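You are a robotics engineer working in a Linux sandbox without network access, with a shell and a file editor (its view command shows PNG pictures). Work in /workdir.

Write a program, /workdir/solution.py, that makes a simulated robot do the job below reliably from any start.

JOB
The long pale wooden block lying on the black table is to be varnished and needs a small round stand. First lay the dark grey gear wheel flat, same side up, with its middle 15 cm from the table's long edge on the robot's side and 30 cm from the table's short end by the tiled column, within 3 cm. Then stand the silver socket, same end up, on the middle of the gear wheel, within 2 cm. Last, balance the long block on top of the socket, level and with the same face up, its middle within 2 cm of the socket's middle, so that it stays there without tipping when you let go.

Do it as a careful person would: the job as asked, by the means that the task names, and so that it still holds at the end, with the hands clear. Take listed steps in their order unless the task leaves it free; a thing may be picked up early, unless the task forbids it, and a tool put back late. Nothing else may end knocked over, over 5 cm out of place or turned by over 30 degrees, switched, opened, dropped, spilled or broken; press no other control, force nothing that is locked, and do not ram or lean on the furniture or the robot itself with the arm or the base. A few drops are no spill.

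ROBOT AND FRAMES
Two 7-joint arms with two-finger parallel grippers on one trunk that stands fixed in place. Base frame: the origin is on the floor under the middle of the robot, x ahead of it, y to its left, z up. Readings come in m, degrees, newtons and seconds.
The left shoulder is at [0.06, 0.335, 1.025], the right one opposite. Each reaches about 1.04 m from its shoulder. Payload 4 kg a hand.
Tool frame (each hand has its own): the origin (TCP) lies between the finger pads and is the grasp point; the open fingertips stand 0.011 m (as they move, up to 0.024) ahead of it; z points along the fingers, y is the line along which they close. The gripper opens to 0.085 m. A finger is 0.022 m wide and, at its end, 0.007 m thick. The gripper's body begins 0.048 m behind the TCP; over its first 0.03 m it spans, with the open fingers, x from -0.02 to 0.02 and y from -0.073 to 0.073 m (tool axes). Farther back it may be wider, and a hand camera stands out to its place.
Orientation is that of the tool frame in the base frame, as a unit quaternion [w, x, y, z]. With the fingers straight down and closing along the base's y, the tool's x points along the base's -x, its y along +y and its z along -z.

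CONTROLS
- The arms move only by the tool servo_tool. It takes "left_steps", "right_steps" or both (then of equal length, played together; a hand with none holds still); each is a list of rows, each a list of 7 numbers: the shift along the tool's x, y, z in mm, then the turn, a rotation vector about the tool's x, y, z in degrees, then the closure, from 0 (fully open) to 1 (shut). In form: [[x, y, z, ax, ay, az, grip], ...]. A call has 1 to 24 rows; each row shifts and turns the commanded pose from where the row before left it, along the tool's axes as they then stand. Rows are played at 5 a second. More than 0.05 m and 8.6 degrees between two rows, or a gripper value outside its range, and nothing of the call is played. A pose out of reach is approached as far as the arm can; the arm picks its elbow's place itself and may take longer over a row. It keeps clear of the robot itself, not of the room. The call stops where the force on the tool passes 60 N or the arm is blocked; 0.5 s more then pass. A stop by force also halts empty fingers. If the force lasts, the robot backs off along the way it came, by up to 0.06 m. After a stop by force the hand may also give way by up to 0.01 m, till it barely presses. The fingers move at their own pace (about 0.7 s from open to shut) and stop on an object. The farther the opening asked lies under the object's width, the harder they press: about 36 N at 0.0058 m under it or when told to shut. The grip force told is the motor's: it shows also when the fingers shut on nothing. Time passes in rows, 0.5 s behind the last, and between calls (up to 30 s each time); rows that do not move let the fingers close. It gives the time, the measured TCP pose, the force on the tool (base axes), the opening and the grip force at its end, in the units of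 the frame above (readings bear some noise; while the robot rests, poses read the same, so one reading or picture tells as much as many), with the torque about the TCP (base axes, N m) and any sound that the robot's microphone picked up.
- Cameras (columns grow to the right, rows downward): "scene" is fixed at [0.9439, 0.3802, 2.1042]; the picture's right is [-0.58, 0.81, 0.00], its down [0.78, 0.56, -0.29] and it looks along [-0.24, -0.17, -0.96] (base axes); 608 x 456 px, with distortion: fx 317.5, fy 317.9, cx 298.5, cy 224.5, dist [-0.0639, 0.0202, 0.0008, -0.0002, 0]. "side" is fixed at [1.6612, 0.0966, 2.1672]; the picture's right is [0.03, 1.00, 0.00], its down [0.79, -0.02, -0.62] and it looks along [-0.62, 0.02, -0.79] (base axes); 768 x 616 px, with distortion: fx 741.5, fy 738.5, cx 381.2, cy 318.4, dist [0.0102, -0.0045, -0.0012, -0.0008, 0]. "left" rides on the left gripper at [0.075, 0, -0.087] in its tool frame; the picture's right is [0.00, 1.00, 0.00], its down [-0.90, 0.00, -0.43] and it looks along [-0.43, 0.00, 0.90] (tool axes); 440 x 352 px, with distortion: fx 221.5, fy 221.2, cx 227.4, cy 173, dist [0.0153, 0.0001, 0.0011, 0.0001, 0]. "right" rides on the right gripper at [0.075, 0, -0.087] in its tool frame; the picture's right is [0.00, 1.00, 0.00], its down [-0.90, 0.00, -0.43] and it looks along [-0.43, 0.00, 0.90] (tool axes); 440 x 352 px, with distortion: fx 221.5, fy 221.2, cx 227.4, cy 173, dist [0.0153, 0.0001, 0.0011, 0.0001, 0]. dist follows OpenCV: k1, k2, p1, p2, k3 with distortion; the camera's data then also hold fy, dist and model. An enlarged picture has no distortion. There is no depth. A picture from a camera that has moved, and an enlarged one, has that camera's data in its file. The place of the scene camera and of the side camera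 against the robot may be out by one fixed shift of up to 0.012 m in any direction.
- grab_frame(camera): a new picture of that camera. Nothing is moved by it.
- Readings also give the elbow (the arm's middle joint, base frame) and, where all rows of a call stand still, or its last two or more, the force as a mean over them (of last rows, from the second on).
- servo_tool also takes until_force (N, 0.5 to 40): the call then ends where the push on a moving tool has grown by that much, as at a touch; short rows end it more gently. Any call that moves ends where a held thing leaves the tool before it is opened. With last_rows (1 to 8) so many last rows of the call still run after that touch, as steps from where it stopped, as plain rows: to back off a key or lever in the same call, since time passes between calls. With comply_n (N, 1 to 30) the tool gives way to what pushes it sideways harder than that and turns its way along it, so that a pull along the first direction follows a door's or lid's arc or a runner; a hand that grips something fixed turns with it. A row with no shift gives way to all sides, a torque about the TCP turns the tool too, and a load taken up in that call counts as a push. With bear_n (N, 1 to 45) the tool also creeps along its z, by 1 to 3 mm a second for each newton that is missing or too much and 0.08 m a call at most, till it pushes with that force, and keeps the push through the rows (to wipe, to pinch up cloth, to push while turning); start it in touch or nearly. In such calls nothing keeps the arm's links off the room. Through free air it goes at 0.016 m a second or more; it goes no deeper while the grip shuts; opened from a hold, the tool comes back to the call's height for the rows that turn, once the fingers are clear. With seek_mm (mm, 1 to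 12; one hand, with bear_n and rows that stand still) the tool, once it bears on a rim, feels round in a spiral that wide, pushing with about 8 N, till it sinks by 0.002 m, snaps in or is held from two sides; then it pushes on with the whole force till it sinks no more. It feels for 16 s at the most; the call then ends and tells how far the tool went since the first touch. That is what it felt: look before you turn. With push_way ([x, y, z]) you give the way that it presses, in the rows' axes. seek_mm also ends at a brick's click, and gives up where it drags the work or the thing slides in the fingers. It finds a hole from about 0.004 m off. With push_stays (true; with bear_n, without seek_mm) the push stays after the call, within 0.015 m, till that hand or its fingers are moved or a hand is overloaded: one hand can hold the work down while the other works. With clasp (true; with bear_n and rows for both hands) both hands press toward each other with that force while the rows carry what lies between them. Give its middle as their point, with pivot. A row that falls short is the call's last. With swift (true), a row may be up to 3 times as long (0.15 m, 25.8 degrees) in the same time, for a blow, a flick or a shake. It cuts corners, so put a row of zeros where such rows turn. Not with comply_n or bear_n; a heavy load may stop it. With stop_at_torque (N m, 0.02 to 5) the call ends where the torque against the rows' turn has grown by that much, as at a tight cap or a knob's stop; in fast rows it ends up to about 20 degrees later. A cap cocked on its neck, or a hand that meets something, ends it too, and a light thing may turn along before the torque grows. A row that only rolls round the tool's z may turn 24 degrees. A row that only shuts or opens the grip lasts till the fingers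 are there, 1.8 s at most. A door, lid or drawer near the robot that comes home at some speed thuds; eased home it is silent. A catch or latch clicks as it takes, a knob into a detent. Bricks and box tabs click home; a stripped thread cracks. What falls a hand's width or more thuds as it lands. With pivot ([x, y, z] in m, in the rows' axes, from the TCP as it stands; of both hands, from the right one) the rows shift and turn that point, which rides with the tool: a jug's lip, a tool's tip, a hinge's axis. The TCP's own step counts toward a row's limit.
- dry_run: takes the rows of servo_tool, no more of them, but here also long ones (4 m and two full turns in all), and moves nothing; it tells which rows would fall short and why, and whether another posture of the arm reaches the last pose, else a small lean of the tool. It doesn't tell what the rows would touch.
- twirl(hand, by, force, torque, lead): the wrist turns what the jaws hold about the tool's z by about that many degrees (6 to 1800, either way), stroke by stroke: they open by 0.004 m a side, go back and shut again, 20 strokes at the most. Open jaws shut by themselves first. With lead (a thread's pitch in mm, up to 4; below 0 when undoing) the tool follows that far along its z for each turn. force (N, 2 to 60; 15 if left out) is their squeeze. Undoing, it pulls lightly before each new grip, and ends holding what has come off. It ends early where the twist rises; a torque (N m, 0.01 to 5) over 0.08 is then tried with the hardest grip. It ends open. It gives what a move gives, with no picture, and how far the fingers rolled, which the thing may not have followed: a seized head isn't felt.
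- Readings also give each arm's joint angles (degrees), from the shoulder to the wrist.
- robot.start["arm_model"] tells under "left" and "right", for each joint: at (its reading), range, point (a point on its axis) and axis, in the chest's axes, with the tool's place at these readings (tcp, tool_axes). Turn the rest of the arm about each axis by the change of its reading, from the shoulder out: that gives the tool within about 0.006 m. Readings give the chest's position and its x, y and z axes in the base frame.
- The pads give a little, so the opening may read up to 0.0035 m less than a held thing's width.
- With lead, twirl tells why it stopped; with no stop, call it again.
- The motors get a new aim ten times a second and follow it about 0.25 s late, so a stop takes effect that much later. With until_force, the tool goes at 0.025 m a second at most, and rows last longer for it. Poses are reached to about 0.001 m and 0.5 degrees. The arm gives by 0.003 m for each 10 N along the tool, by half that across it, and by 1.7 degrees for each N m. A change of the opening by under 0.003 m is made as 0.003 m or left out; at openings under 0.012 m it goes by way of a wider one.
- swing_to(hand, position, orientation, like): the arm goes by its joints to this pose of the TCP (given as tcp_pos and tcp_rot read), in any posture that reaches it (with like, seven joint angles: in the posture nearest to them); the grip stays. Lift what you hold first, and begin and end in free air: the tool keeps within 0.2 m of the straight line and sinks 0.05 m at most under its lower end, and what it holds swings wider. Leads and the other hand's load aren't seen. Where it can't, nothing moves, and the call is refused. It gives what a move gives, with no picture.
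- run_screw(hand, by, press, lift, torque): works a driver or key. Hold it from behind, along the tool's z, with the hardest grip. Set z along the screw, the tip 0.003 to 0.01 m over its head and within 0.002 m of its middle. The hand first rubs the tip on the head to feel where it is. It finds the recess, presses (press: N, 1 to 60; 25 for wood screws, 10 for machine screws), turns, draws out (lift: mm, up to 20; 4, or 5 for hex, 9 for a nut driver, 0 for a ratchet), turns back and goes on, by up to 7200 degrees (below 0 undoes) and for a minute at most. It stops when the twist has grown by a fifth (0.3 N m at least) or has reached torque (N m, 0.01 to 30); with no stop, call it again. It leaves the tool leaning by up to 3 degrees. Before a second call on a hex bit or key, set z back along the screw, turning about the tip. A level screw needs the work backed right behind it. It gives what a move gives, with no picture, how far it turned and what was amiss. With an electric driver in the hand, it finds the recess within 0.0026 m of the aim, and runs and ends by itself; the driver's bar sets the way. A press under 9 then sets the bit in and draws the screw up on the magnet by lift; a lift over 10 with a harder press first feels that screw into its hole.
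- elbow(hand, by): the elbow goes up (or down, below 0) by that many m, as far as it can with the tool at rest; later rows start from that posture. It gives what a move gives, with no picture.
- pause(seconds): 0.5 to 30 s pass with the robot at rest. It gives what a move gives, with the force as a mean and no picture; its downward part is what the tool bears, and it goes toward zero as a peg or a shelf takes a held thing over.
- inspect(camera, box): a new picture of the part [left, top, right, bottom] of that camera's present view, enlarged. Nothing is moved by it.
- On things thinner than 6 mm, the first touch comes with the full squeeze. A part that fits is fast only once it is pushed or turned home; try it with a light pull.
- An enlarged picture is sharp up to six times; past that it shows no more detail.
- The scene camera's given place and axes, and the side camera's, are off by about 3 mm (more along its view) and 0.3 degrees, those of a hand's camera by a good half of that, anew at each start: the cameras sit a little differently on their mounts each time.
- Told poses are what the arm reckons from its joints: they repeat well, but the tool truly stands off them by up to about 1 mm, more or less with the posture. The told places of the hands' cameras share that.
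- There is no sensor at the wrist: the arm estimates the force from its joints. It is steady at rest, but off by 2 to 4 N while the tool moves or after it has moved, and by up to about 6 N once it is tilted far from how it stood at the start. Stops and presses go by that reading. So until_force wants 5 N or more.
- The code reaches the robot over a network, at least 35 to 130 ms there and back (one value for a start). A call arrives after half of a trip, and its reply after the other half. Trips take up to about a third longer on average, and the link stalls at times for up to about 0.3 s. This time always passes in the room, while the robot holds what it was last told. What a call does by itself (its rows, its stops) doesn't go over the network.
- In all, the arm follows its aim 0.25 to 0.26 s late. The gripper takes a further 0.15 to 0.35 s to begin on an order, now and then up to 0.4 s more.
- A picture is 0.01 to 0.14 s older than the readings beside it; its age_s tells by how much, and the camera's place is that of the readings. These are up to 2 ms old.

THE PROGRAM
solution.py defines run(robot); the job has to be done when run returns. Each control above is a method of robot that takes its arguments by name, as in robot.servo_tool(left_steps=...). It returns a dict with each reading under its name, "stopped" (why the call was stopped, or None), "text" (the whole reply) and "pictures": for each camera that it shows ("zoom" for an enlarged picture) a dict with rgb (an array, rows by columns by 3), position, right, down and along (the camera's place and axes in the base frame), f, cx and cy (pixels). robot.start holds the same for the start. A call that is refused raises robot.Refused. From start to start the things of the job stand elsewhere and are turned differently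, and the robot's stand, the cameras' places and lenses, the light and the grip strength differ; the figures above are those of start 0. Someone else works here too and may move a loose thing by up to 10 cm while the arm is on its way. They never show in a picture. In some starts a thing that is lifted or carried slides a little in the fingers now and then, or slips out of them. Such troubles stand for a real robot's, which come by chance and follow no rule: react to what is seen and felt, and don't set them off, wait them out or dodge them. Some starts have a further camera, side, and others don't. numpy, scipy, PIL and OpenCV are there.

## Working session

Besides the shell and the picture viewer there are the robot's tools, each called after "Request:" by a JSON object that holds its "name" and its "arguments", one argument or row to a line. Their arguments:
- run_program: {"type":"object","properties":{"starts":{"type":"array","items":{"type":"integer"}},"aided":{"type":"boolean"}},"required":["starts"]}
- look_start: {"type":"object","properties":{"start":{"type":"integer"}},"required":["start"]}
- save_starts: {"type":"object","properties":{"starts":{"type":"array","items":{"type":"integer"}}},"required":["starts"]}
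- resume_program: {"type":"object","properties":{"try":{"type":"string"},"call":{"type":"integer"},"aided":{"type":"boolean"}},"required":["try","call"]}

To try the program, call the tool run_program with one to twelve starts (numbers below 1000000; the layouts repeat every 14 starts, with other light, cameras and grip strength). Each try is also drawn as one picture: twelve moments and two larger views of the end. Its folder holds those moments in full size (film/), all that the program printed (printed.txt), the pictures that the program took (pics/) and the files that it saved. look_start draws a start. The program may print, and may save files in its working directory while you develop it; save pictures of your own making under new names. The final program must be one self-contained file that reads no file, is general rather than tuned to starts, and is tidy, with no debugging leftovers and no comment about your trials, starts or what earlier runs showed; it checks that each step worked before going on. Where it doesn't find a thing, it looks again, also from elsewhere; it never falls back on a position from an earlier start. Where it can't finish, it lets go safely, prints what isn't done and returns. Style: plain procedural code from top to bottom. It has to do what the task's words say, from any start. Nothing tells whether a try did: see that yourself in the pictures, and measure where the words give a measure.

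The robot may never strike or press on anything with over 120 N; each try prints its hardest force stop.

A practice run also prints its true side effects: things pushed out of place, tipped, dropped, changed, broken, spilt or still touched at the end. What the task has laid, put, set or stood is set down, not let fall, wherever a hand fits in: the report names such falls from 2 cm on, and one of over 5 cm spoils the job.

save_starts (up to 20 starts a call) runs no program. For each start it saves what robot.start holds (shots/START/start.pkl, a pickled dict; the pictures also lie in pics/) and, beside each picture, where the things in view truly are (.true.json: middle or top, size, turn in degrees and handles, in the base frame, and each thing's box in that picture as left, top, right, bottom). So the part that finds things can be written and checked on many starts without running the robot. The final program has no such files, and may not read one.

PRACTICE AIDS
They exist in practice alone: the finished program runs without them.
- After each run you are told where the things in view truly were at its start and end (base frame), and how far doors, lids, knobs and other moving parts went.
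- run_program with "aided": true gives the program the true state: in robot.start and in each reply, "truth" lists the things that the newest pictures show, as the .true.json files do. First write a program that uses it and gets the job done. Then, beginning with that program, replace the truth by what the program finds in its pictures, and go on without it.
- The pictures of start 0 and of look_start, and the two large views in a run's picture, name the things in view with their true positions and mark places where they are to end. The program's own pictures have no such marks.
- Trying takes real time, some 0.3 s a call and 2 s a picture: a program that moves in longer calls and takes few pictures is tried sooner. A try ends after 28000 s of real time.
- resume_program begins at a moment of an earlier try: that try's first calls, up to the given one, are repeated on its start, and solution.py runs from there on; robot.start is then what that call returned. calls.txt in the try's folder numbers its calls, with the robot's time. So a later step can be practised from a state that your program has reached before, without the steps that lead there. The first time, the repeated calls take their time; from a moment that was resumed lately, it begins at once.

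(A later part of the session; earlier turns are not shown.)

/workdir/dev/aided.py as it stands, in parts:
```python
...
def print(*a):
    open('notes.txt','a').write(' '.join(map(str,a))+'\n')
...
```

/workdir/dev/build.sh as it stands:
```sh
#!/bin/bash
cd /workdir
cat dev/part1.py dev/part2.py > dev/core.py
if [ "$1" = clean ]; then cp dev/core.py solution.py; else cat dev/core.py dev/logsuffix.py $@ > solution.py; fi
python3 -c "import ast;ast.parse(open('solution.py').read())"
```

```bash
cd /workdir && sed -n 451,920p dev/part2.py
```

```text
def ease_posture(robot, state, hand):
    """Unwinds a resting arm whose shoulder or wrist is twisted, high up and well away from the column."""
    if np.abs(state["reading"][hand + "_joint angles"] - EASY_POSTURE)[:6].max() < 25:
        return
    rest = rest_pose(state, hand)
    roomy = np.array([0.42, np.clip(rest[1], state["table"]["corner"][1] + 0.25, 0.3), TABLE_Z + 0.3, 0, 0])
    follow(robot, state, hand, [roomy], 0.04)
    try:
        state["reading"] = robot.swing_to(hand=hand, position=roomy[:3].tolist(), orientation=[0, 1, 0, 0],
                                          like=EASY_POSTURE.tolist())
        note_pose(state, hand, 0)
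    except robot.Refused:
        print("The", hand, "arm stays in its posture.")
    follow(robot, state, hand, [rest], 0.04)


def park(robot, state):
    """Brings the working hand back to its rest."""
    hand, state["working"] = state["working"], None
    if hand is not None:
        follow(robot, state, hand, [overhead(hand, state["pose"][hand])])
        state["opening"][hand] = FULLY_OPEN
        follow(robot, state, hand, [rest_pose(state, hand)], 0.04)
        ease_posture(robot, state, hand)


def travel(robot, state, hand, pose):
    """Takes an open hand to a pose, over the top of the things unless it is near already."""
    if state["working"] != hand:
        park(robot, state)
    state["working"], state["opening"][hand] = hand, FULLY_OPEN
    here = state["pose"][hand]
    way = [] if is_near(here, pose) else [overhead(hand, here), overhead(hand, pose)]
    return follow(robot, state, hand, way + [pose], 0.035)


def is_near(pose, other):
    return np.linalg.norm(pose[:3] - other[:3]) < 0.04 and np.hypot(*(pose[3:] - other[3:])) < 16


# ---------------------------------------------------------------- looking

def tidy_picture(pic, shift=0.0):
    """The picture with arrays for its axes, and with its camera's place corrected by a shift."""
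    pic = dict(pic, **{key: np.array(pic[key], float) for key in ("position", "right", "down", "along")})
    return dict(pic, position=pic["position"] + shift, shift=shift)


def note_mounting(state, hand, pic):
    """Measures by the open fingers how far a hand's camera sits from its told place; the clearest measure is kept."""
    if grip_width(state, hand) > FULLY_OPEN - 0.002:
        place, rot = tool_frame(state, hand)
        fingers = fit(tidy_picture(pic), dict(name="fingers", pos=place, rot=rot), rot.T, [], 0.006)
        if fingers["score"] > state["mounting"][hand]["score"]:
            state["mounting"][hand] = dict(score=fingers["score"], shift=(place - fingers["pos"]) @ rot)


def picture(robot, state, camera):
    """A new picture; that of a hand's camera is cut off above the gripper's body."""
    pic = dict(robot.grab_frame(camera=camera)["pictures"][camera], camera=camera)
    if camera not in SHOULDER:
        return tidy_picture(pic, state["camera_shift"][camera])
    note_mounting(state, camera, pic)
    place, rot = tool_frame(state, camera)
    last_row = int(project(tidy_picture(pic), place + rot @ [0.015, 0, -0.048])[1])
    return tidy_picture(dict(pic, rgb=pic["rgb"][:last_row]), rot @ state["mounting"][camera]["shift"])


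def enlarge(robot, state, pic, point, span):
    """A sharper picture of a span round a point; the picture itself if that would not fit into it."""
    height, width = pic["rgb"].shape[:2]
    half = np.array([width / height, 1]) * span / 2 / pixel_size(pic, point)
    middle = project(pic, point)
    if half[1] > height / 2 - 2 or not in_picture(pic, middle):
        return pic
    middle = np.clip(middle, half, [width, height] - half)
    reply = robot.inspect(camera=pic["camera"], box=np.r_[middle - half, middle + half].astype(int).tolist())
    return tidy_picture(reply["pictures"]["zoom"], pic["shift"])


def find_table(robot, state):
    """Measures the table's corner with a hand's camera, and sets the fixed cameras right by it."""
    seen = {}
    for camera in state["camera_shift"]:
        pic = picture(robot, state, camera)
        table = fit_table(pic, state["table"], 0.003, 1.0, np.arange(-1.5, 1.6, 0.25))
        if table is not None:
            seen[camera] = table
    state["table"] = next(iter(seen.values()), state["table"])
    for x, y in ((0.02, 0.14), (0.08, 0.20), (0.0, 0.08)):
        view = lookout(state, on_table(state["table"], x, y))
        if view is None:
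            continue
        travel(robot, state, *view)
        table = fit_table(picture(robot, state, view[0]), state["table"], 0.0015, 0.3, [0.0])
        if table is not None:
            state["table"] = table
            for camera, rough in seen.items():
                state["camera_shift"][camera] = table["corner"] - rough["corner"]
            return True
    return bool(seen)


def align_cameras(robot, state):
    """Sets the fixed cameras right by the gear at its place, which a hand's camera has just measured."""
    gear = state["things"]["gear"]
    for camera in state["camera_shift"]:
        seen = confirm(enlarge(robot, state, picture(robot, state, camera), gear["pos"], 0.3), state, gear, 0.045)
        if seen is not None:
            state["camera_shift"][camera] = state["camera_shift"][camera] + gear["pos"] - seen["pos"]
            state["aligned"] = True


def look_for(robot, state, name, point, reach):
    """Looks for a thing about a point with the working hand's camera, and notes it if it is there."""
    pic = picture(robot, state, state["working"])
    thing = None if name == "block" else FINDERS[name](enlarge(robot, state, pic, point, 0.13), state, point, 0.03)
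    thing = thing or FINDERS[name](pic, state, point, reach)
    if thing is not None:
        state["things"][name] = dict(thing, measured=True)
    return thing is not None


def look_again(robot, state, name):
    """Measures a thing from where the working hand is; forgets its place if it is not there."""
    point = state["things"][name]["pos"]
    if look_for(robot, state, name, point, 0.14):
        return True
    if not state["things"].pop(name).get("measured"):
        state["mistaken"].append((name, point))
    return False


def search_points(state, earlier):
    """Points spread over the table, beginning where a thing was last."""
    points = [on_table(state["table"], x, y) for y in (0.42, 0.14, 0.70) for x in (0.14, 0.39)]
    if earlier is None:
        return points
    return [earlier["pos"]] + sorted(points, key=lambda point: apart(point, earlier["pos"]))


def search_from_afar(robot, state, pic, name, earlier):
    """Looks for a thing in a fixed camera: first where it was, then all over the table."""
    if earlier is not None:
        near = pic if name == "block" else enlarge(robot, state, pic, earlier["pos"], 0.3)
        seen = confirm(near, state, earlier, 0.015)
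        if seen is not None and (name != "block" or seen["details"] > 0.5):
            return earlier
    if name == "block":
        return find_block(pic, state, on_table(state["table"], TABLE_DEPTH / 2, FREE_LENGTH / 2), 0.45)
    doubtful = []
    for point in search_points(state, earlier):
        thing = FINDERS[name](enlarge(robot, state, pic, point, 0.42), state, point, 0.17)
        if thing is not None and not any(name == other and apart(spot, thing["pos"]) < 0.02 for other, spot in state["mistaken"]):
            if not is_lying(thing):
                return thing
            doubtful.append(thing)
    return max(doubtful, key=lambda thing: thing["outline"] + thing["match"], default=None)


def survey(robot, state):
    """Brings the places of all things up to date with the fixed cameras, the hands being at rest."""
    park(robot, state)
    if is_done(state, "gear") and not state["aligned"]:
        align_cameras(robot, state)
    things, pics = state["things"], {}
    for name in ("block", "gear", "socket"):
        earlier, thing = things.get(name), None
        if earlier and name != "block" and "block" in things and level_gap(earlier["pos"], obstacle_of(things["block"])) < 0.01:
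            continue
        for camera in state["camera_shift"]:
            if thing is None:
                pics[camera] = pics.get(camera) or picture(robot, state, camera)
                thing = search_from_afar(robot, state, pics[camera], name, earlier)
        things.pop(name, None)
        if thing is not None:
            things[name] = thing
    middle = on_table(state["table"], TABLE_DEPTH / 2, FREE_LENGTH / 2) + SIZE["sander"][2] / 2 * Z
    sander = warm_patch(pics["scene"], state["table"], "sander", middle, 0.45, things.get("block"))
    if sander["match"] > 0.7:
        things["sander"] = sander


def search_with_hands(robot, state, name, points):
    for point in points:
        view = lookout(state, point)
        if view is not None:
            travel(robot, state, *view)
            if look_for(robot, state, name, point, 0.19):
                return True
    return False


# ---------------------------------------------------------------- taking, carrying and setting down

def is_holding(state, plan):
    return -0.006 < grip_width(state, plan["hand"]) - SIZE[plan["name"]][1] < 0.004


def close_picture(robot, state, hand, thing):
    pic = picture(robot, state, hand)
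    return enlarge(robot, state, pic, thing["pos"], 0.09) if thing["name"] == "socket" else pic


def lengthwise_shift(robot, state, hand, block):
    """How far the block at the fingers lies along its length from where it should be.

    The hand's camera misses both its ends, so the scene camera looks at what the arm does not hide of it.
    """
    axis, shifts = np.arange(-125, 126) * 0.002, np.arange(-55, 56) * 0.002
    length, width, depth = SIZE["block"]
    top = block["pos"] + depth / 2 * block["rot"][:, 2]
    pic = enlarge(robot, state, picture(robot, state, "scene"), top, 0.5)
    grid, wood, brighter = wood_colour(pic, state["table"], top, block["rot"], axis, state["things"].get("sander"))
    wood, dark = wood[:, 120:131].mean(1), (brighter[:, 120:131] < 0.5).mean(1)
    balls, radii = arm_balls(hand, state["pose"][hand], FULLY_OPEN)
    ray = (top - pic["position"]) / np.linalg.norm(top - pic["position"])
    in_sight = (np.linalg.norm(np.cross(grid[:, 125, None] - balls, ray), axis=-1) > radii + 0.005).all(1)
    along, across, up = ray @ block["rot"]
    end_face = along * min((depth - 0.006) / abs(up), width / 2 / max(abs(across), 0.01))
    covered = np.abs(axis + end_face / 2 - shifts[:, None]) < (length + abs(end_face)) / 2
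    misfit = (~covered * wood + covered * (1 - wood) * dark) @ in_sight
    return shifts[np.argmin(misfit + 100 * np.abs(shifts))]


def is_between_fingers(robot, state, hand, thing):
    if confirm(close_picture(robot, state, hand, thing), state, thing, 0.012) is None:
        return False
    return thing["name"] != "block" or abs(lengthwise_shift(robot, state, hand, thing)) < 0.012


def close_in(robot, state, plan):
    """Brings the fingers round the thing, checking on the way that it stays put, and grips it."""
    hand, name = plan["hand"], plan["name"]
    state["opening"][hand] = plan["opening"]
    thing, grasp = state["things"][name], plan["grasp"]
    stop = follow(robot, state, hand, [backed_off(grasp, 0.08 if name == "block" else 0.05)], 0.015)
    seen = None if stop else confirm(close_picture(robot, state, hand, thing), state, thing, 0.01)
    if seen is not None:
        if name != "block":
            thing, grasp = seen, shifted(grasp, seen["pos"] - thing["pos"])
        stop = follow(robot, state, hand, [grasp], 0.005, until_force=10)
        if stop and np.linalg.norm(state["pose"][hand][:3] - grasp[:3]) < 0.004:
            stop = None
        if not stop and is_between_fingers(robot, state, hand, thing):
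            set_opening(robot, state, hand, 0.0)
            if is_holding(state, plan):
                return True
            set_opening(robot, state, hand, plan["opening"])
    state["failed"].append((hand, grasp))
    follow(robot, state, hand, [backed_off(state["pose"][hand], 0.04), viewpoint(plan, grasp)], 0.015)
    return False


def pick_up(robot, state, step):
    """Takes what has to be moved next for a step; returns the plan for it, or None with the hand empty."""
    just_seen = None
    for _ in range(8):
        plan = choose_plan(state, step)
        if plan is None:
            unsure = [name for name in STEPS if name in state["things"] and not state["things"][name].get("measured")]
            if not any([search_with_hands(robot, state, name, [state["things"][name]["pos"]]) for name in unsure]):
                return None
        else:
            hand, name, view = plan["hand"], plan["name"], viewpoint(plan, plan["grasp"])
            stop = None
            if just_seen != (hand, name) or not is_near(state["pose"][hand], view):
                stop = travel(robot, state, hand, view)
            elif close_in(robot, state, plan):
                return plan
            if stop or not look_again(robot, state, name):
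                state["failed"].append((hand, plan["grasp"]))
                return None
            just_seen = (hand, name)
        if is_done(state, step):
            return None
    return None


def carry(robot, state, plan, end):
    """Takes the held thing to a pose, rising and sinking gently; tells whether it got there, still held.

    A gear that keeps slipping is drawn along the table all the way.
    """
    hand = plan["hand"]
    slippery = plan["name"] == "gear" and state["lost"].count("gear") > 1
    for load_limit in [0.0] if slippery else [LOAD_LIMIT, LOAD_LIMIT - 0.15, LOAD_LIMIT - 0.3]:
        stop = follow(robot, state, hand, route(state, plan, state["pose"][hand], end, load_limit), 0.021, 0.0025)
        if not stop or "blocked" not in stop:
            break
    return not stop and is_holding(state, plan)


def measure_hold(robot, state, plan):
    """Notes how far the held thing has slid in the fingers; tells whether it is still held well."""
    pose = state["pose"][plan["hand"]]
    thing, sideways = held_thing(plan, pose), axes(pose)[:, 1]
    pic, fits = close_picture(robot, state, plan["hand"], thing), []
    for drop in np.arange(0, 0.03, 0.006):
        guess = dict(thing, pos=thing["pos"] - drop * Z)
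        if plan["name"] == "block":
            fits.append(fit(pic, guess, [sideways, Z], [sideways, Z], 0.004))
        else:
            fits.append(fit(pic, slide(pic, [guess], 0.01)[0], [X, Y, Z], [], 0.0015))
    seen = max(fits, key=lambda thing: thing["score"] + thing.get("match", 0))
    if plan["name"] == "block":
        seen["pos"] = seen["pos"] + lengthwise_shift(robot, state, plan["hand"], seen) * seen["rot"][:, 0]
    if np.linalg.norm(seen["pos"] - thing["pos"]) > 0.007:
        plan["offset"] = (seen["pos"] - pose[:3]) @ axes(pose) * [1, 0, 1]
    pitch = np.degrees(np.arcsin(seen["rot"][:, 2] @ np.cross(Z, sideways)))
    if abs(pitch) > 2:
        plan["rot"] = axes(pose).T @ turn(pitch, -sideways) @ turn(heading_of(thing["rot"][:, 0]))
    return seen["outline"] > 0.5 and abs(pitch) < 10 and apart(seen["pos"], thing["pos"]) < 0.02


def line_up(robot, state, plan):
    """Halts beside the support to measure it and the hold anew; tells whether all is fit for setting down."""
    hand, support, place = plan["hand"], SUPPORT[plan["name"]], plan["place"]
    aside = 0.10 if plan["name"] == "block" else 0.07
    halts = [shifted(place, turn(place[3]) @ [-0.05, side * aside, CARRY_GAP]) for side in (1, -1)]
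    prisms = obstacles(state, hand, (plan["name"],))
    halt = min(halts, key=lambda pose: apart(pose, state["pose"][hand]) + 0.03 * min(strain(hand, pose, 0.06, prisms), 50))
    if not carry(robot, state, plan, within_reach(hand, halt)):
        return False
    if not look_again(robot, state, support) or not is_done(state, support):
        return False
    if not measure_hold(robot, state, plan):
        return False
    plan["place"] = placing_pose(plan, goal_of(state, plan["name"]), place[3], placing_tilts(plan)[0][0])
    return True


def set_down(robot, state, plan):
    """Carries the thing over its place and lowers it till it bears; tells whether it did so about there."""
    hand, place = plan["hand"], plan["place"]
    if not carry(robot, state, plan, shifted(place, CARRY_GAP * Z)):
        return False
    for _ in range(2):
        stop = follow(robot, state, hand, [shifted(place, -0.015 * Z)], 0.0015, until_force=6)
        early = state["pose"][hand][2] - place[2]
        if not is_touch(stop) or early < 0.006:
            break
    return is_touch(stop) and early < 0.018 and is_holding(state, plan)


def is_touch(stop):
    return stop is not None and "force" in stop


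def let_go(robot, state, hand):
    """Lowers whatever may be left between the fingers till it bears, opens them and rises."""
    set_opening(robot, state, hand, 0.0)
    pose = state["pose"][hand]
    if grip_width(state, hand) > 0.005:
        follow(robot, state, hand, [np.r_[pose[:2], TABLE_Z + 0.01, pose[3:]]], 0.002, until_force=6)
        set_opening(robot, state, hand, min(grip_width(state, hand) + 0.02, FULLY_OPEN))
    clear = within_reach(hand, backed_off(state["pose"][hand], 0.06))
    if follow(robot, state, hand, [clear], 0.015):
        follow(robot, state, hand, [clear], 0.015)
    set_opening(robot, state, hand, FULLY_OPEN)


def deliver(robot, state, plan):
    """Sets the held thing down at its place, or on a spare spot if that will not do, and looks at it there."""
    hand, name = plan["hand"], plan["name"]
    on_stack = plan["to_goal"] and name in SUPPORT
    bears = (not on_stack or line_up(robot, state, plan)) and set_down(robot, state, plan)
    if not bears and is_holding(state, plan) and "left the tool" not in (state["reading"]["stopped"] or ""):
        prisms = obstacles(state, hand, (name,)) + [keep_free(state)]
        plan["place"] = best_place(state, plan, spare_spots(state, name), plan["place"][4], prisms)[1]
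        bears = plan["place"] is not None and set_down(robot, state, plan)
    state["things"][name] = held_thing(plan, state["pose"][hand])
    if bears:
        set_opening(robot, state, hand, plan["opening"])
        follow(robot, state, hand, [backed_off(plan["place"], 0.05), viewpoint(plan, plan["place"])], 0.012)
        look_again(robot, state, name)
    else:
        let_go(robot, state, hand)
        state["lost"].append(name)
        resting = dict(state["things"][name], rot=turn(heading_of(state["things"][name]["rot"][:, 0])))
        state["things"][name] = dict(resting, pos=np.r_[resting["pos"][:2], TABLE_Z + SIZE[name][2] / 2])


# ---------------------------------------------------------------- the job

def get_ready(robot, state):
    """Finds the table roughly and brings both hands to their rests, with their cameras ahead."""
    state["table"] = rough_table(tidy_picture(robot.start["pictures"]["scene"]))
    for hand in SHOULDER:
        note_mounting(state, hand, robot.start["pictures"][hand])
    for hand in SHOULDER:
        arm = robot.start["arm_model"][hand]
        note_pose(state, hand, 90 * np.sign(arm["at"][6] * arm["axis"][6][2]))
        rest = rest_pose(state, hand)
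        follow(robot, state, hand, [np.r_[rest[:3], state["pose"][hand][3:]], rest], 0.04)
    for hand in SHOULDER:
        ease_posture(robot, state, hand)


def build_stack(robot, state):
    for _ in range(24):
        survey(robot, state)
        step = next((name for name in STEPS if not is_done(state, name)), None)
        if step is None:
            return
        if step not in state["things"] and not search_with_hands(robot, state, step, search_points(state, None)):
            print("The", step, "cannot be found.")
            return
        plan = None if is_done(state, step) else pick_up(robot, state, step)
        if plan is not None:
            deliver(robot, state, plan)


def run(robot):
    state = dict(reading=robot.start, pose={}, opening={hand: FULLY_OPEN for hand in SHOULDER}, working=None,
                 camera_shift={camera: np.zeros(3) for camera in ("scene", "side") if camera in robot.start["pictures"]},
                 mounting={hand: dict(score=0.7, shift=np.zeros(3)) for hand in SHOULDER}, aligned=False,
                 table=None, things={}, mistaken=[], failed=[], lost=[])
    try:
        get_ready(robot, state)
        if find_table(robot, state):
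            build_stack(robot, state)
        else:
            print("The table's corner cannot be found.")
    except robot.Refused as refusal:
        print("The robot refused a call:", refusal)
        if state["working"] is not None and state["opening"][state["working"]] == 0:
            let_go(robot, state, state["working"])
    park(robot, state)
    for name, words in STEPS.items():
        print("Done:" if is_done(state, name) else "Not done:", words)
```

```bash
cd /workdir && cat dev/logsuffix.py dev/chk.py && ls runs | tail -30 && ls runs/024_start160 && cat > dev/unused.py <<'EOF'
import ast,sys,collections
src=open('/workdir/dev/core.py').read()
t=ast.parse(src)
loads=collections.Counter(n.id for n in ast.walk(t) if isinstance(n,ast.Name) and isinstance(n.ctx,ast.Load))
for n in t.body:
    if isinstance(n,ast.FunctionDef):
        if not loads[n.name]: print('unused func',n.name)
        l={m.id for m in ast.walk(n) if isinstance(m,ast.Name) and isinstance(m.ctx,ast.Load)}
        for m in ast.walk(n):
            if isinstance(m,ast.Name) and isinstance(m.ctx,ast.Store) and m.id not in l and m.id!='_': print('unused local',n.name,m.id)
        for a in n.args.args:
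            if a.arg not in l: print('unused arg',n.name,a.arg)
    elif isinstance(n,ast.Assign):
        for m in ast.walk(n):
            if isinstance(m,ast.Name) and isinstance(m.ctx,ast.Store) and not loads[m.id]: print('unused const',m.id)
print(max(len(l) for l in src.splitlines()), len(src.splitlines()))
EOF
python3 dev/unused.py
```

```text
# ---- development logging
import time as _time, traceback as _tb, pickle as _pk
_notes = []
def _fmt(v):
    if isinstance(v, np.ndarray) and v.ndim == 2 and v.shape[1] == 5:
        return "route%d %s..%s zmax %.3f zmin %.3f" % (len(v), _fmt(v[0]), _fmt(v[-1]), v[:, 2].max(), v[:, 2].min())
    if isinstance(v, str): return v.split(";")[0][-60:]
    if isinstance(v, np.ndarray):
        return "[" + " ".join(("%.4f" % x if abs(x) < 2 else "%.1f" % x).rstrip("0") for x in v.ravel()) + "]"
        if "rgb" in v: return "<pic>"
        if "reading" in v: return "<state>"
        if "corner" in v: return "table(%s yaw %.2f)" % (_fmt(v["corner"]), heading_of(v["rot"][:, 0]))
        if "grasp" in v:
            return "plan(%s %s goal=%s open=%.3f grasp=%s place=%s cost=%.1f off=%s)" % (v.get("hand"), v["name"], v.get("to_goal"), v["opening"], _fmt(v["grasp"]), _fmt(v.get("place")), v["cost"], _fmt(v["offset"]))
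        if "pos" in v and "name" in v:
            return "%s(%s hd %.1f up %s %s)" % (v["name"], _fmt(v["pos"]), heading_of(v["rot"][:, 0]), _fmt(np.round(v["rot"][:, 2], 2)), " ".join("%s=%.2f" % (k, v[k]) for k in ("match", "outline", "details", "measured") if k in v))
        return "{..}"
    if isinstance(v, (list, tuple)):
        return "[" + ", ".join(_fmt(x) for x in v[:4]) + ("...]" if len(v) > 4 else "]")
    if isinstance(v, float): return "%.4f" % v
    if hasattr(v, "servo_tool"): return ""
    return str(v)
def _arm(st, hand):
    pose = st["pose"][hand]; out = (wrist_of(pose) - SHOULDER[hand]) / stretch(hand, pose)
    up = Z - out[2] * out; up /= np.linalg.norm(up); e = np.array(st["reading"][hand + "_elbow"]) - SHOULDER[hand]
    return "J=%s psi=%.0f lb=%.0f" % (np.round(st["reading"][hand + "_joint angles"]).astype(int).tolist(), np.degrees(np.arctan2(e @ np.cross(out, up), e @ up)), least_bend(hand, pose))
_depth = [0]; _st = [None]
def _note(s):
    t = _st[0]["reading"].get("time_s", 0) if _st[0] else 0
    with open("notes.txt", "a") as f: f.write("%6.1f %s%s\n" % (t, "  " * _depth[0], s))
def _wrap(name, enter=False, extra=None):
    f = globals()[name]
    def g(*a, **k):
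        for x in a:
            if isinstance(x, dict) and "reading" in x: _st[0] = x
        args = ", ".join(s for s in (_fmt(x) for x in a) if s not in ("", "<state>", "<pic>"))
        if enter: _note("> %s(%s)" % (name, args)); _depth[0] += 1
        t = _time.process_time()
        try: r = f(*a, **k)
        finally:
            if enter: _depth[0] -= 1
        _note("%s %s(%s) = %s %s [%.1fs]" % ("<" if enter else "-", name, "" if enter else args, _fmt(r), extra(a, r) if extra else "", _time.process_time() - t))
        return r
    globals()[name] = g
    for k in FINDERS:
        if FINDERS[k] is f: FINDERS[k] = g
for _n in ("pick_up", "deliver", "close_in", "line_up", "set_down", "let_go", "find_table", "look_again", "search_with_hands"): _wrap(_n, True)
_wrap("survey", True, lambda a, r: "; ".join(_fmt(t) for t in a[1]["things"].values()))
for _n in ("choose_plan", "confirm", "find_gear", "find_socket", "find_block", "fit_table", "rough_table", "lengthwise_shift"): _wrap(_n)
_wrap("align_cameras", True, lambda a, r: " ".join(k + _fmt(v + np.zeros(3)) for k, v in a[1]["camera_shift"].items()))
_wrap("measure_hold", True, lambda a, r: _fmt(a[2]))
_wrap("follow", False, lambda a, r: "at %s w=%.4f gf=%.1f F=%s %s" % (_fmt(a[1]["pose"][a[2]]), grip_width(a[1], a[2]), a[1]["reading"][a[2] + "_grasp_force"], a[1]["reading"][a[2] + "_wrist_force"], _arm(a[1], a[2])))
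_wrap("set_opening", False, lambda a, r: "w=%.4f gf=%.1f" % (grip_width(a[1], a[2]), a[1]["reading"][a[2] + "_grasp_force"]))
_fit = fit
def fit(*a, **k):
    r = _fit(*a, **k)
    import sys
    if sys._getframe(1).f_code.co_name in ("measure_hold", "confirm"): _note("  fit " + _fmt(r))
    return r
_settle = settle
def settle(*a, **k):
    r = _settle(*a, **k)
    import sys
    if sys._getframe(1).f_code.co_name in ("confirm",): _note("  settle " + _fmt(r))
    return r
_run = run
class _Robot:
    def __init__(self, robot): self._r = robot; self.start = robot.start; self.Refused = robot.Refused; self.n = 0; self.k = 0
    def __getattr__(self, name):
        f = getattr(self._r, name)
        def g(**k):
            self.n += 1
            r = f(**k)
            if name in ("grab_frame", "inspect"): _note("  (call %d %s %s)" % (self.n, name, k))
            if r.get("stopped") or "thud" in r.get("text", ""): _note("  (call %d stopped: %s | %s)" % (self.n, r.get("stopped"), " ".join(l for l in r["text"].split("\n") if "thud" in l or "sound" in l)))
            return r
        return g
def run(robot):
    open("notes.txt", "w").close(); _depth[0] = 0; _st[0] = None
    try: _run(_Robot(robot))
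    except Exception:
        _note(_tb.format_exc()); raise

_ls = lengthwise_shift
def lengthwise_shift(robot, state, hand, block):
    import os
    with open("ls_%d.pkl" % robot.n, "wb") as f: _pk.dump(({k: v for k, v in state.items() if k != "reading"}, hand, block), f)
    return _ls(robot, state, hand, block)
"""summarises runs: python3 dev/chk.py 009"""
import sys,glob,re
for R in sorted(glob.glob('/workdir/runs/%s_*'%sys.argv[1]),key=lambda s:int(s.split('start')[-1].split('_')[0])):
    try: L=open(R+'/notes.txt').read().split('\n')
    except: continue
    ev=[]
    for l in L:
        t=l[:6].strip(); b=l[7:].strip()
        if b.startswith('< close_in() = False'): ev.append(t+' close_in!')
        if b.startswith('< pick_up() = None'): ev.append(t+' pick_up!')
        if b.startswith('< pick_up() = plan'): ev.append(' '.join(b.split('plan(')[1].split()[:3]).replace('goal=True','').replace('goal=False','SPARE'))
        if b.startswith('< line_up() = False'): ev.append(t+' line_up!')
        if b.startswith('< set_down() = False'): ev.append(t+' set_down!')
        if b.startswith('< look_again() = False'): ev.append(t+' lost!')
        if b.startswith('> search_with'): ev.append(t+' search')
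        if 'left the tool' in b and b.startswith('(call'): ev.append(t+' SLIP')
        if 'blocked' in b and b.startswith('(call'): ev.append(t+' BLOCKED')
        if 'thud' in b and b.startswith('(call'): ev.append(t+' THUD')
        if b.startswith('- follow') and 'out of reach' in b: ev.append(t+' REACH')
        if 'Traceback' in b: ev.append('CRASH')
    print(R.split('/')[-1], '|'.join(ev))
020_start154
021_start128
021_start131
021_start133
021_start135
021_start137
021_start140
022_start128
022_start131
022_start135
022_start136
022_start141
023_start128
023_start130
023_start131
023_start132
023_start138
023_start141
024_start155
024_start156
024_start157
024_start158
024_start159
024_start160
024_start161
024_start162
024_start163
024_start164
024_start165
024_start166
calls.txt
film
film.png
ls_80.pkl
ls_88.pkl
notes.txt
pics
printed.txt
solution.py
unused local slide total
unused local slide total
unused local slide total
unused arg enlarge state
unused func run
132 1354
```

```bash
cd /workdir && for p in 013 014 018 020; do python3 dev/chk.py $p | cut -c1-250 | grep SLIP; done
```

```text
013_start115 right gear |left socket |left block |90.8 SLIP|94.6 line_up!|left block 
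013_start117 right gear |right socket |60.1 SLIP|64.2 line_up!|80.8 close_in!|87.5 close_in!|94.4 close_in!|101.1 close_in!|101.1 pick_up!|left socket |right block 
013_start118 left gear |35.3 SLIP|38.1 set_down!|right gear |right socket |116.7 close_in!|left block 
013_start120 right gear |60.6 close_in!|left socket |right block |119.6 SLIP|122.7 line_up!|right block 
013_start122 right gear |34.8 SLIP|38.1 set_down!|right gear |67.0 REACH|right socket |101.6 REACH|101.6 lost!|101.6 pick_up!|109.4 REACH|109.4 lost!|109.4 pick_up!|117.2 REACH|117.2 lost!|117.2 pick_up!|125.2 REACH|125.2 lost!|125.2 pick_up!|133.0 R
014_start122 right gear |50.5 SLIP|54.0 set_down!|right gear |right socket |right block |141.9 SLIP|144.2 line_up!|right block 
014_start131 right gear |39.9 SLIP|42.6 set_down!|right gear |84.3 close_in!|left socket |right block 
014_start133 right gear |45.8 SLIP|48.2 set_down!|right gear |65.9 SLIP|68.2 set_down!|68.9 SLIP|right gear |85.8 SLIP|88.0 set_down!|88.8 SLIP|right gear |105.6 SLIP|108.7 set_down!|109.5 SLIP|120.4 pick_up!|right socket |left block |186.3 lost!|191
018_start124 right gear |40.8 SLIP|45.0 set_down!|right gear |68.2 SLIP|73.4 set_down!|left gear |left socket |left block 
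018_start133 right gear |right socket |75.2 SLIP|78.5 line_up!|right socket |left block |left block |213.7 close_in!|222.8 pick_up!
018_start134 right gear |right socket |131.3 close_in!|right block |142.9 SLIP|148.7 line_up!|170.4 close_in!|right block 
018_start138 37.3 close_in!|right gear |46.0 SLIP|51.5 set_down!|left gear |left socket |left block 
018_start139 right gear |40.5 SLIP|43.2 set_down!|43.9 SLIP|right gear |right socket |93.6 SLIP|97.2 line_up!|right socket |right block 
018_start140 38.8 close_in!|right gear |48.5 SLIP|50.8 set_down!|52.2 SLIP|right gear |left socket |right block 
018_start142 right gear |40.1 SLIP|44.2 set_down!|right gear |left socket |right block 
020_start143 37.1 close_in!|left gear |54.6 SLIP|57.7 set_down!|left gear |left socket |left block 
020_start145 right gear |right socket |69.0 SLIP|75.0 line_up!|right socket |right block 
020_start148 right gear |41.6 SLIP|45.3 set_down!|45.3 SLIP|right gear |right socket |100.9 SLIP|102.0 line_up!|right socket |right block 
020_start150 right gear |87.3 close_in!|right socket |right block |143.0 SLIP|145.1 line_up!|right block |165.6 SLIP|170.0 line_up!|right block 
020_start152 right gear |left socket |89.3 SLIP|95.0 line_up!|left socket |left block 
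```

```bash
cd /workdir/dev && sed -i 's/enlarge(robot, state, /enlarge(robot, /g' part2.py && grep -n "enlarge(" part2.py | cut -c1-170 && grep -n "enlarge" exp5.py logsuffix.py; cd /workdir && dev/build.sh && python3 dev/unused.py && cat runs/024_start160/printed.txt | head -20
```

```text
519:def enlarge(robot, pic, point, span):
558:        seen = confirm(enlarge(robot, picture(robot, state, camera), gear["pos"], 0.3), state, gear, 0.045)
567:    thing = None if name == "block" else FINDERS[name](enlarge(robot, pic, point, 0.13), state, point, 0.03)
595:        near = pic if name == "block" else enlarge(robot, pic, earlier["pos"], 0.3)
603:        thing = FINDERS[name](enlarge(robot, pic, point, 0.42), state, point, 0.17)
652:    return enlarge(robot, pic, thing["pos"], 0.09) if thing["name"] == "socket" else pic
663:    pic = enlarge(robot, picture(robot, state, "scene"), top, 0.5)
unused local slide total
unused local slide total
unused local slide total
unused func run
132 1354
Done: the gear wheel laid at its place
Done: the socket stood on the gear wheel
Done: the long block balanced on the socket
```

Request:
{"name": "run_program", "arguments": {
  "starts": [167,168,169,170,171,172,173,174,175,176,177,178]
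}}

```text
start 167: the program ran to its end; ended at 198 s after 130 calls; force stops 0; side effects: none; picture: runs/025_start167/film.png
truly, at the start (base frame, m): gear wheel middle [0.847, -0.181, 0.811], turned -73.0 degrees; far black table top top [0.797, 0.115, 0.8], turned 0.0 degrees; socket middle [0.801, -0.025, 0.819], turned -32.0 degrees; wooden block middle [0.636, 0.067, 0.825], turned 88.0 degrees
truly, at the end (base frame, m): gear wheel middle [0.687, -0.177, 0.811], turned -83.0 degrees; far black table top top [0.797, 0.115, 0.8], turned 0.0 degrees; socket middle [0.688, -0.175, 0.845], turned -42.0 degrees; wooden block middle [0.687, -0.174, 0.889], turned 30.0 degrees
Done: the gear wheel laid at its place
Done: the socket stood on the gear wheel
Done: the long block balanced on the socket

start 168: the program ran to its end; ended at 143 s after 93 calls; force stops 0; side effects: none; picture: runs/025_start168/film.png
truly, at the start (base frame, m): gear wheel middle [0.594, -0.307, 0.811], turned -53.0 degrees; far black table top top [0.798, 0.165, 0.8], turned 0.0 degrees; socket middle [0.789, 0.084, 0.819], turned 107.0 degrees; wooden block middle [0.582, 0.233, 0.825], turned 88.0 degrees
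truly, at the end (base frame, m): gear wheel middle [0.688, -0.127, 0.811], turned -43.0 degrees; far black table top top [0.798, 0.165, 0.8], turned 0.0 degrees; socket middle [0.685, -0.128, 0.845], turned 97.0 degrees; wooden block middle [0.686, -0.127, 0.889], turned 30.0 degrees
Done: the gear wheel laid at its place
Done: the socket stood on the gear wheel
Done: the long block balanced on the socket

start 169: the program ran to its end; ended at 156 s after 104 calls; force stops 0; side effects: none; picture: runs/025_start169/film.png
truly, at the start (base frame, m): gear wheel middle [0.925, -0.289, 0.811], turned -4.0 degrees; far black table top top [0.747, 0.165, 0.8], turned 0.0 degrees; socket middle [0.618, -0.221, 0.819], turned -142.0 degrees; wooden block middle [0.624, 0.19, 0.825], turned 88.0 degrees
truly, at the end (base frame, m): gear wheel middle [0.637, -0.127, 0.811], turned -33.0 degrees; far black table top top [0.747, 0.165, 0.8], turned 0.0 degrees; socket middle [0.637, -0.13, 0.845], turned -162.0 degrees; wooden block middle [0.637, -0.129, 0.889], turned 140.0 degrees
Done: the gear wheel laid at its place
Done: the socket stood on the gear wheel
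Done: the long block balanced on the socket

start 170: the program ran to its end; ended at 138 s after 93 calls; force stops 0; side effects: none; picture: runs/025_start170/film.png
truly, at the start (base frame, m): gear wheel middle [0.902, -0.229, 0.811], turned -15.0 degrees; far black table top top [0.797, 0.165, 0.8], turned 0.0 degrees; socket middle [0.803, 0.097, 0.819], turned 46.0 degrees; wooden block middle [0.625, 0.215, 0.825], turned 88.0 degrees
truly, at the end (base frame, m): gear wheel middle [0.687, -0.125, 0.811], turned -45.0 degrees; far black table top top [0.797, 0.165, 0.8], turned 0.0 degrees; socket middle [0.687, -0.126, 0.845], turned 37.0 degrees; wooden block middle [0.688, -0.126, 0.889], turned 40.0 degrees
Done: the gear wheel laid at its place
Done: the socket stood on the gear wheel
Done: the long block balanced on the socket

start 171: the program ran to its end; ended at 153 s after 96 calls; force stops 0; side effects: none; picture: runs/025_start171/film.png
truly, at the start (base frame, m): gear wheel middle [0.834, -0.059, 0.811], turned -41.0 degrees; far black table top top [0.798, 0.165, 0.8], turned 0.0 degrees; socket middle [0.801, 0.059, 0.819], turned 146.0 degrees; wooden block middle [0.661, 0.167, 0.825], turned 88.0 degrees
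truly, at the end (base frame, m): gear wheel middle [0.688, -0.125, 0.811], turned -11.0 degrees; far black table top top [0.798, 0.165, 0.8], turned 0.0 degrees; socket middle [0.689, -0.125, 0.845], turned 136.0 degrees; wooden block middle [0.69, -0.123, 0.889], turned 140.0 degrees
Done: the gear wheel laid at its place
Done: the socket stood on the gear wheel
Done: the long block balanced on the socket

start 172: the program ran to its end; ended at 165 s after 104 calls; force stops 0; side effects: none; picture: runs/025_start172/film.png
truly, at the start (base frame, m): gear wheel middle [0.87, -0.444, 0.811], turned 177.0 degrees; far black table top top [0.797, 0.115, 0.8], turned 0.0 degrees; socket middle [0.982, -0.002, 0.819], turned 69.0 degrees; wooden block middle [0.588, -0.013, 0.825], turned 88.0 degrees
truly, at the end (base frame, m): gear wheel middle [0.686, -0.176, 0.811], turned 167.0 degrees; far black table top top [0.797, 0.115, 0.8], turned 0.0 degrees; socket middle [0.687, -0.177, 0.845], turned 9.0 degrees; wooden block middle [0.685, -0.177, 0.889], turned 40.0 degrees
Done: the gear wheel laid at its place
Done: the socket stood on the gear wheel
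Done: the long block balanced on the socket

start 173: the program ran to its end; ended at 141 s after 100 calls; force stops 0; side effects: none; picture: runs/025_start173/film.png
truly, at the start (base frame, m): gear wheel middle [0.7, -0.01, 0.811], turned -93.0 degrees; far black table top top [0.797, 0.215, 0.8], turned 0.0 degrees; socket middle [0.87, -0.036, 0.819], turned -140.0 degrees; wooden block middle [0.563, 0.202, 0.825], turned 88.0 degrees
truly, at the end (base frame, m): gear wheel middle [0.681, -0.074, 0.811], turned -93.0 degrees; far black table top top [0.797, 0.215, 0.8], turned 0.0 degrees; socket middle [0.682, -0.074, 0.845], turned -140.0 degrees; wooden block middle [0.68, -0.074, 0.889], turned 40.0 degrees
Done: the gear wheel laid at its place
Done: the socket stood on the gear wheel
Done: the long block balanced on the socket

start 174: the program ran to its end; ended at 176 s after 118 calls; force stops 0; side effects: none; picture: runs/025_start174/film.png
truly, at the start (base frame, m): gear wheel middle [0.751, 0.001, 0.811], turned 22.0 degrees; far black table top top [0.747, 0.215, 0.8], turned 0.0 degrees; socket middle [0.962, -0.112, 0.819], turned 34.0 degrees; wooden block middle [0.646, 0.212, 0.825], turned 88.0 degrees
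truly, at the end (base frame, m): gear wheel middle [0.636, -0.076, 0.811], turned 22.0 degrees; far black table top top [0.747, 0.215, 0.8], turned 0.0 degrees; socket middle [0.635, -0.076, 0.845], turned -44.0 degrees; wooden block middle [0.637, -0.075, 0.889], turned 140.0 degrees
Done: the gear wheel laid at its place
Done: the socket stood on the gear wheel
Done: the long block balanced on the socket

start 175: the program ran to its end; ended at 154 s after 104 calls; force stops 0; side effects: none; picture: runs/025_start175/film.png
truly, at the start (base frame, m): gear wheel middle [0.635, -0.345, 0.811], turned 55.0 degrees; far black table top top [0.748, 0.165, 0.8], turned 0.0 degrees; socket middle [0.785, -0.134, 0.819], turned 76.0 degrees; wooden block middle [0.662, 0.099, 0.825], turned 88.0 degrees
truly, at the end (base frame, m): gear wheel middle [0.635, -0.125, 0.811], turned 86.0 degrees; far black table top top [0.748, 0.165, 0.8], turned 0.0 degrees; socket middle [0.636, -0.125, 0.845], turned 78.0 degrees; wooden block middle [0.635, -0.125, 0.889], turned 140.0 degrees
Done: the gear wheel laid at its place
Done: the socket stood on the gear wheel
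Done: the long block balanced on the socket

start 176: the program ran to its end; ended at 182 s after 119 calls; force stops 0; side effects: none; picture: runs/025_start176/film.png
truly, at the start (base frame, m): gear wheel middle [0.757, -0.223, 0.811], turned -87.0 degrees; far black table top top [0.747, 0.215, 0.8], turned 0.0 degrees; socket middle [0.99, -0.042, 0.819], turned -28.0 degrees; wooden block middle [0.542, 0.104, 0.825], turned 88.0 degrees
truly, at the end (base frame, m): gear wheel middle [0.638, -0.077, 0.811], turned -87.0 degrees; far black table top top [0.747, 0.215, 0.8], turned 0.0 degrees; socket middle [0.637, -0.075, 0.845], turned -68.0 degrees; wooden block middle [0.64, -0.072, 0.889], turned 50.0 degrees
Done: the gear wheel laid at its place
Done: the socket stood on the gear wheel
Done: the long block balanced on the socket

start 177: the program ran to its end; ended at 172 s after 114 calls; force stops 0; side effects: none; picture: runs/025_start177/film.png
truly, at the start (base frame, m): gear wheel middle [0.911, -0.222, 0.811], turned 16.0 degrees; far black table top top [0.797, 0.215, 0.8], turned 0.0 degrees; socket middle [0.953, 0.031, 0.819], turned 157.0 degrees; wooden block middle [0.736, 0.237, 0.825], turned 88.0 degrees
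truly, at the end (base frame, m): gear wheel middle [0.687, -0.075, 0.811], turned -27.0 degrees; far black table top top [0.797, 0.215, 0.8], turned 0.0 degrees; socket middle [0.689, -0.077, 0.845], turned -173.0 degrees; wooden block middle [0.688, -0.075, 0.889], turned 140.0 degrees
Done: the gear wheel laid at its place
Done: the socket stood on the gear wheel
Done: the long block balanced on the socket

start 178: the program ran to its end; ended at 178 s after 119 calls; force stops 0; side effects: none; picture: runs/025_start178/film.png
truly, at the start (base frame, m): gear wheel middle [0.94, -0.314, 0.811], turned 33.0 degrees; far black table top top [0.747, 0.165, 0.8], turned 0.0 degrees; socket middle [0.629, -0.232, 0.819], turned -139.0 degrees; wooden block middle [0.528, 0.034, 0.825], turned 88.0 degrees
truly, at the end (base frame, m): gear wheel middle [0.64, -0.124, 0.811], turned 2.0 degrees; far black table top top [0.747, 0.165, 0.8], turned 0.0 degrees; socket middle [0.639, -0.125, 0.845], turned -158.0 degrees; wooden block middle [0.641, -0.121, 0.889], turned 50.0 degrees
Done: the gear wheel laid at its place
Done: the socket stood on the gear wheel
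Done: the long block balanced on the socket
```

```bash
cd /workdir && python3 dev/chk.py 025 | cut -c1-250
```

```text
025_start167 right gear |50.9 SLIP|54.9 set_down!|right gear |76.7 SLIP|81.1 set_down!|right gear |left socket |right block 
025_start168 right gear |left socket |right block 
025_start169 right gear |right socket |left block 
025_start170 right gear |left socket |right block 
025_start171 right gear |left socket |left block 
025_start172 right gear |left socket |right block 
025_start173 right gear |67.6 close_in!|right socket |right block 
025_start174 left gear |right socket |77.5 SLIP|79.6 line_up!|right socket |left block 
025_start175 right gear |77.3 close_in!|right socket |left block 
025_start176 right gear |50.4 SLIP|53.7 set_down!|54.5 SLIP|right gear |right socket |right block 
025_start177 43.0 close_in!|right gear |left socket |left block 
025_start178 right gear |52.3 SLIP|55.9 set_down!|55.9 SLIP|right gear |right socket |right block 
```

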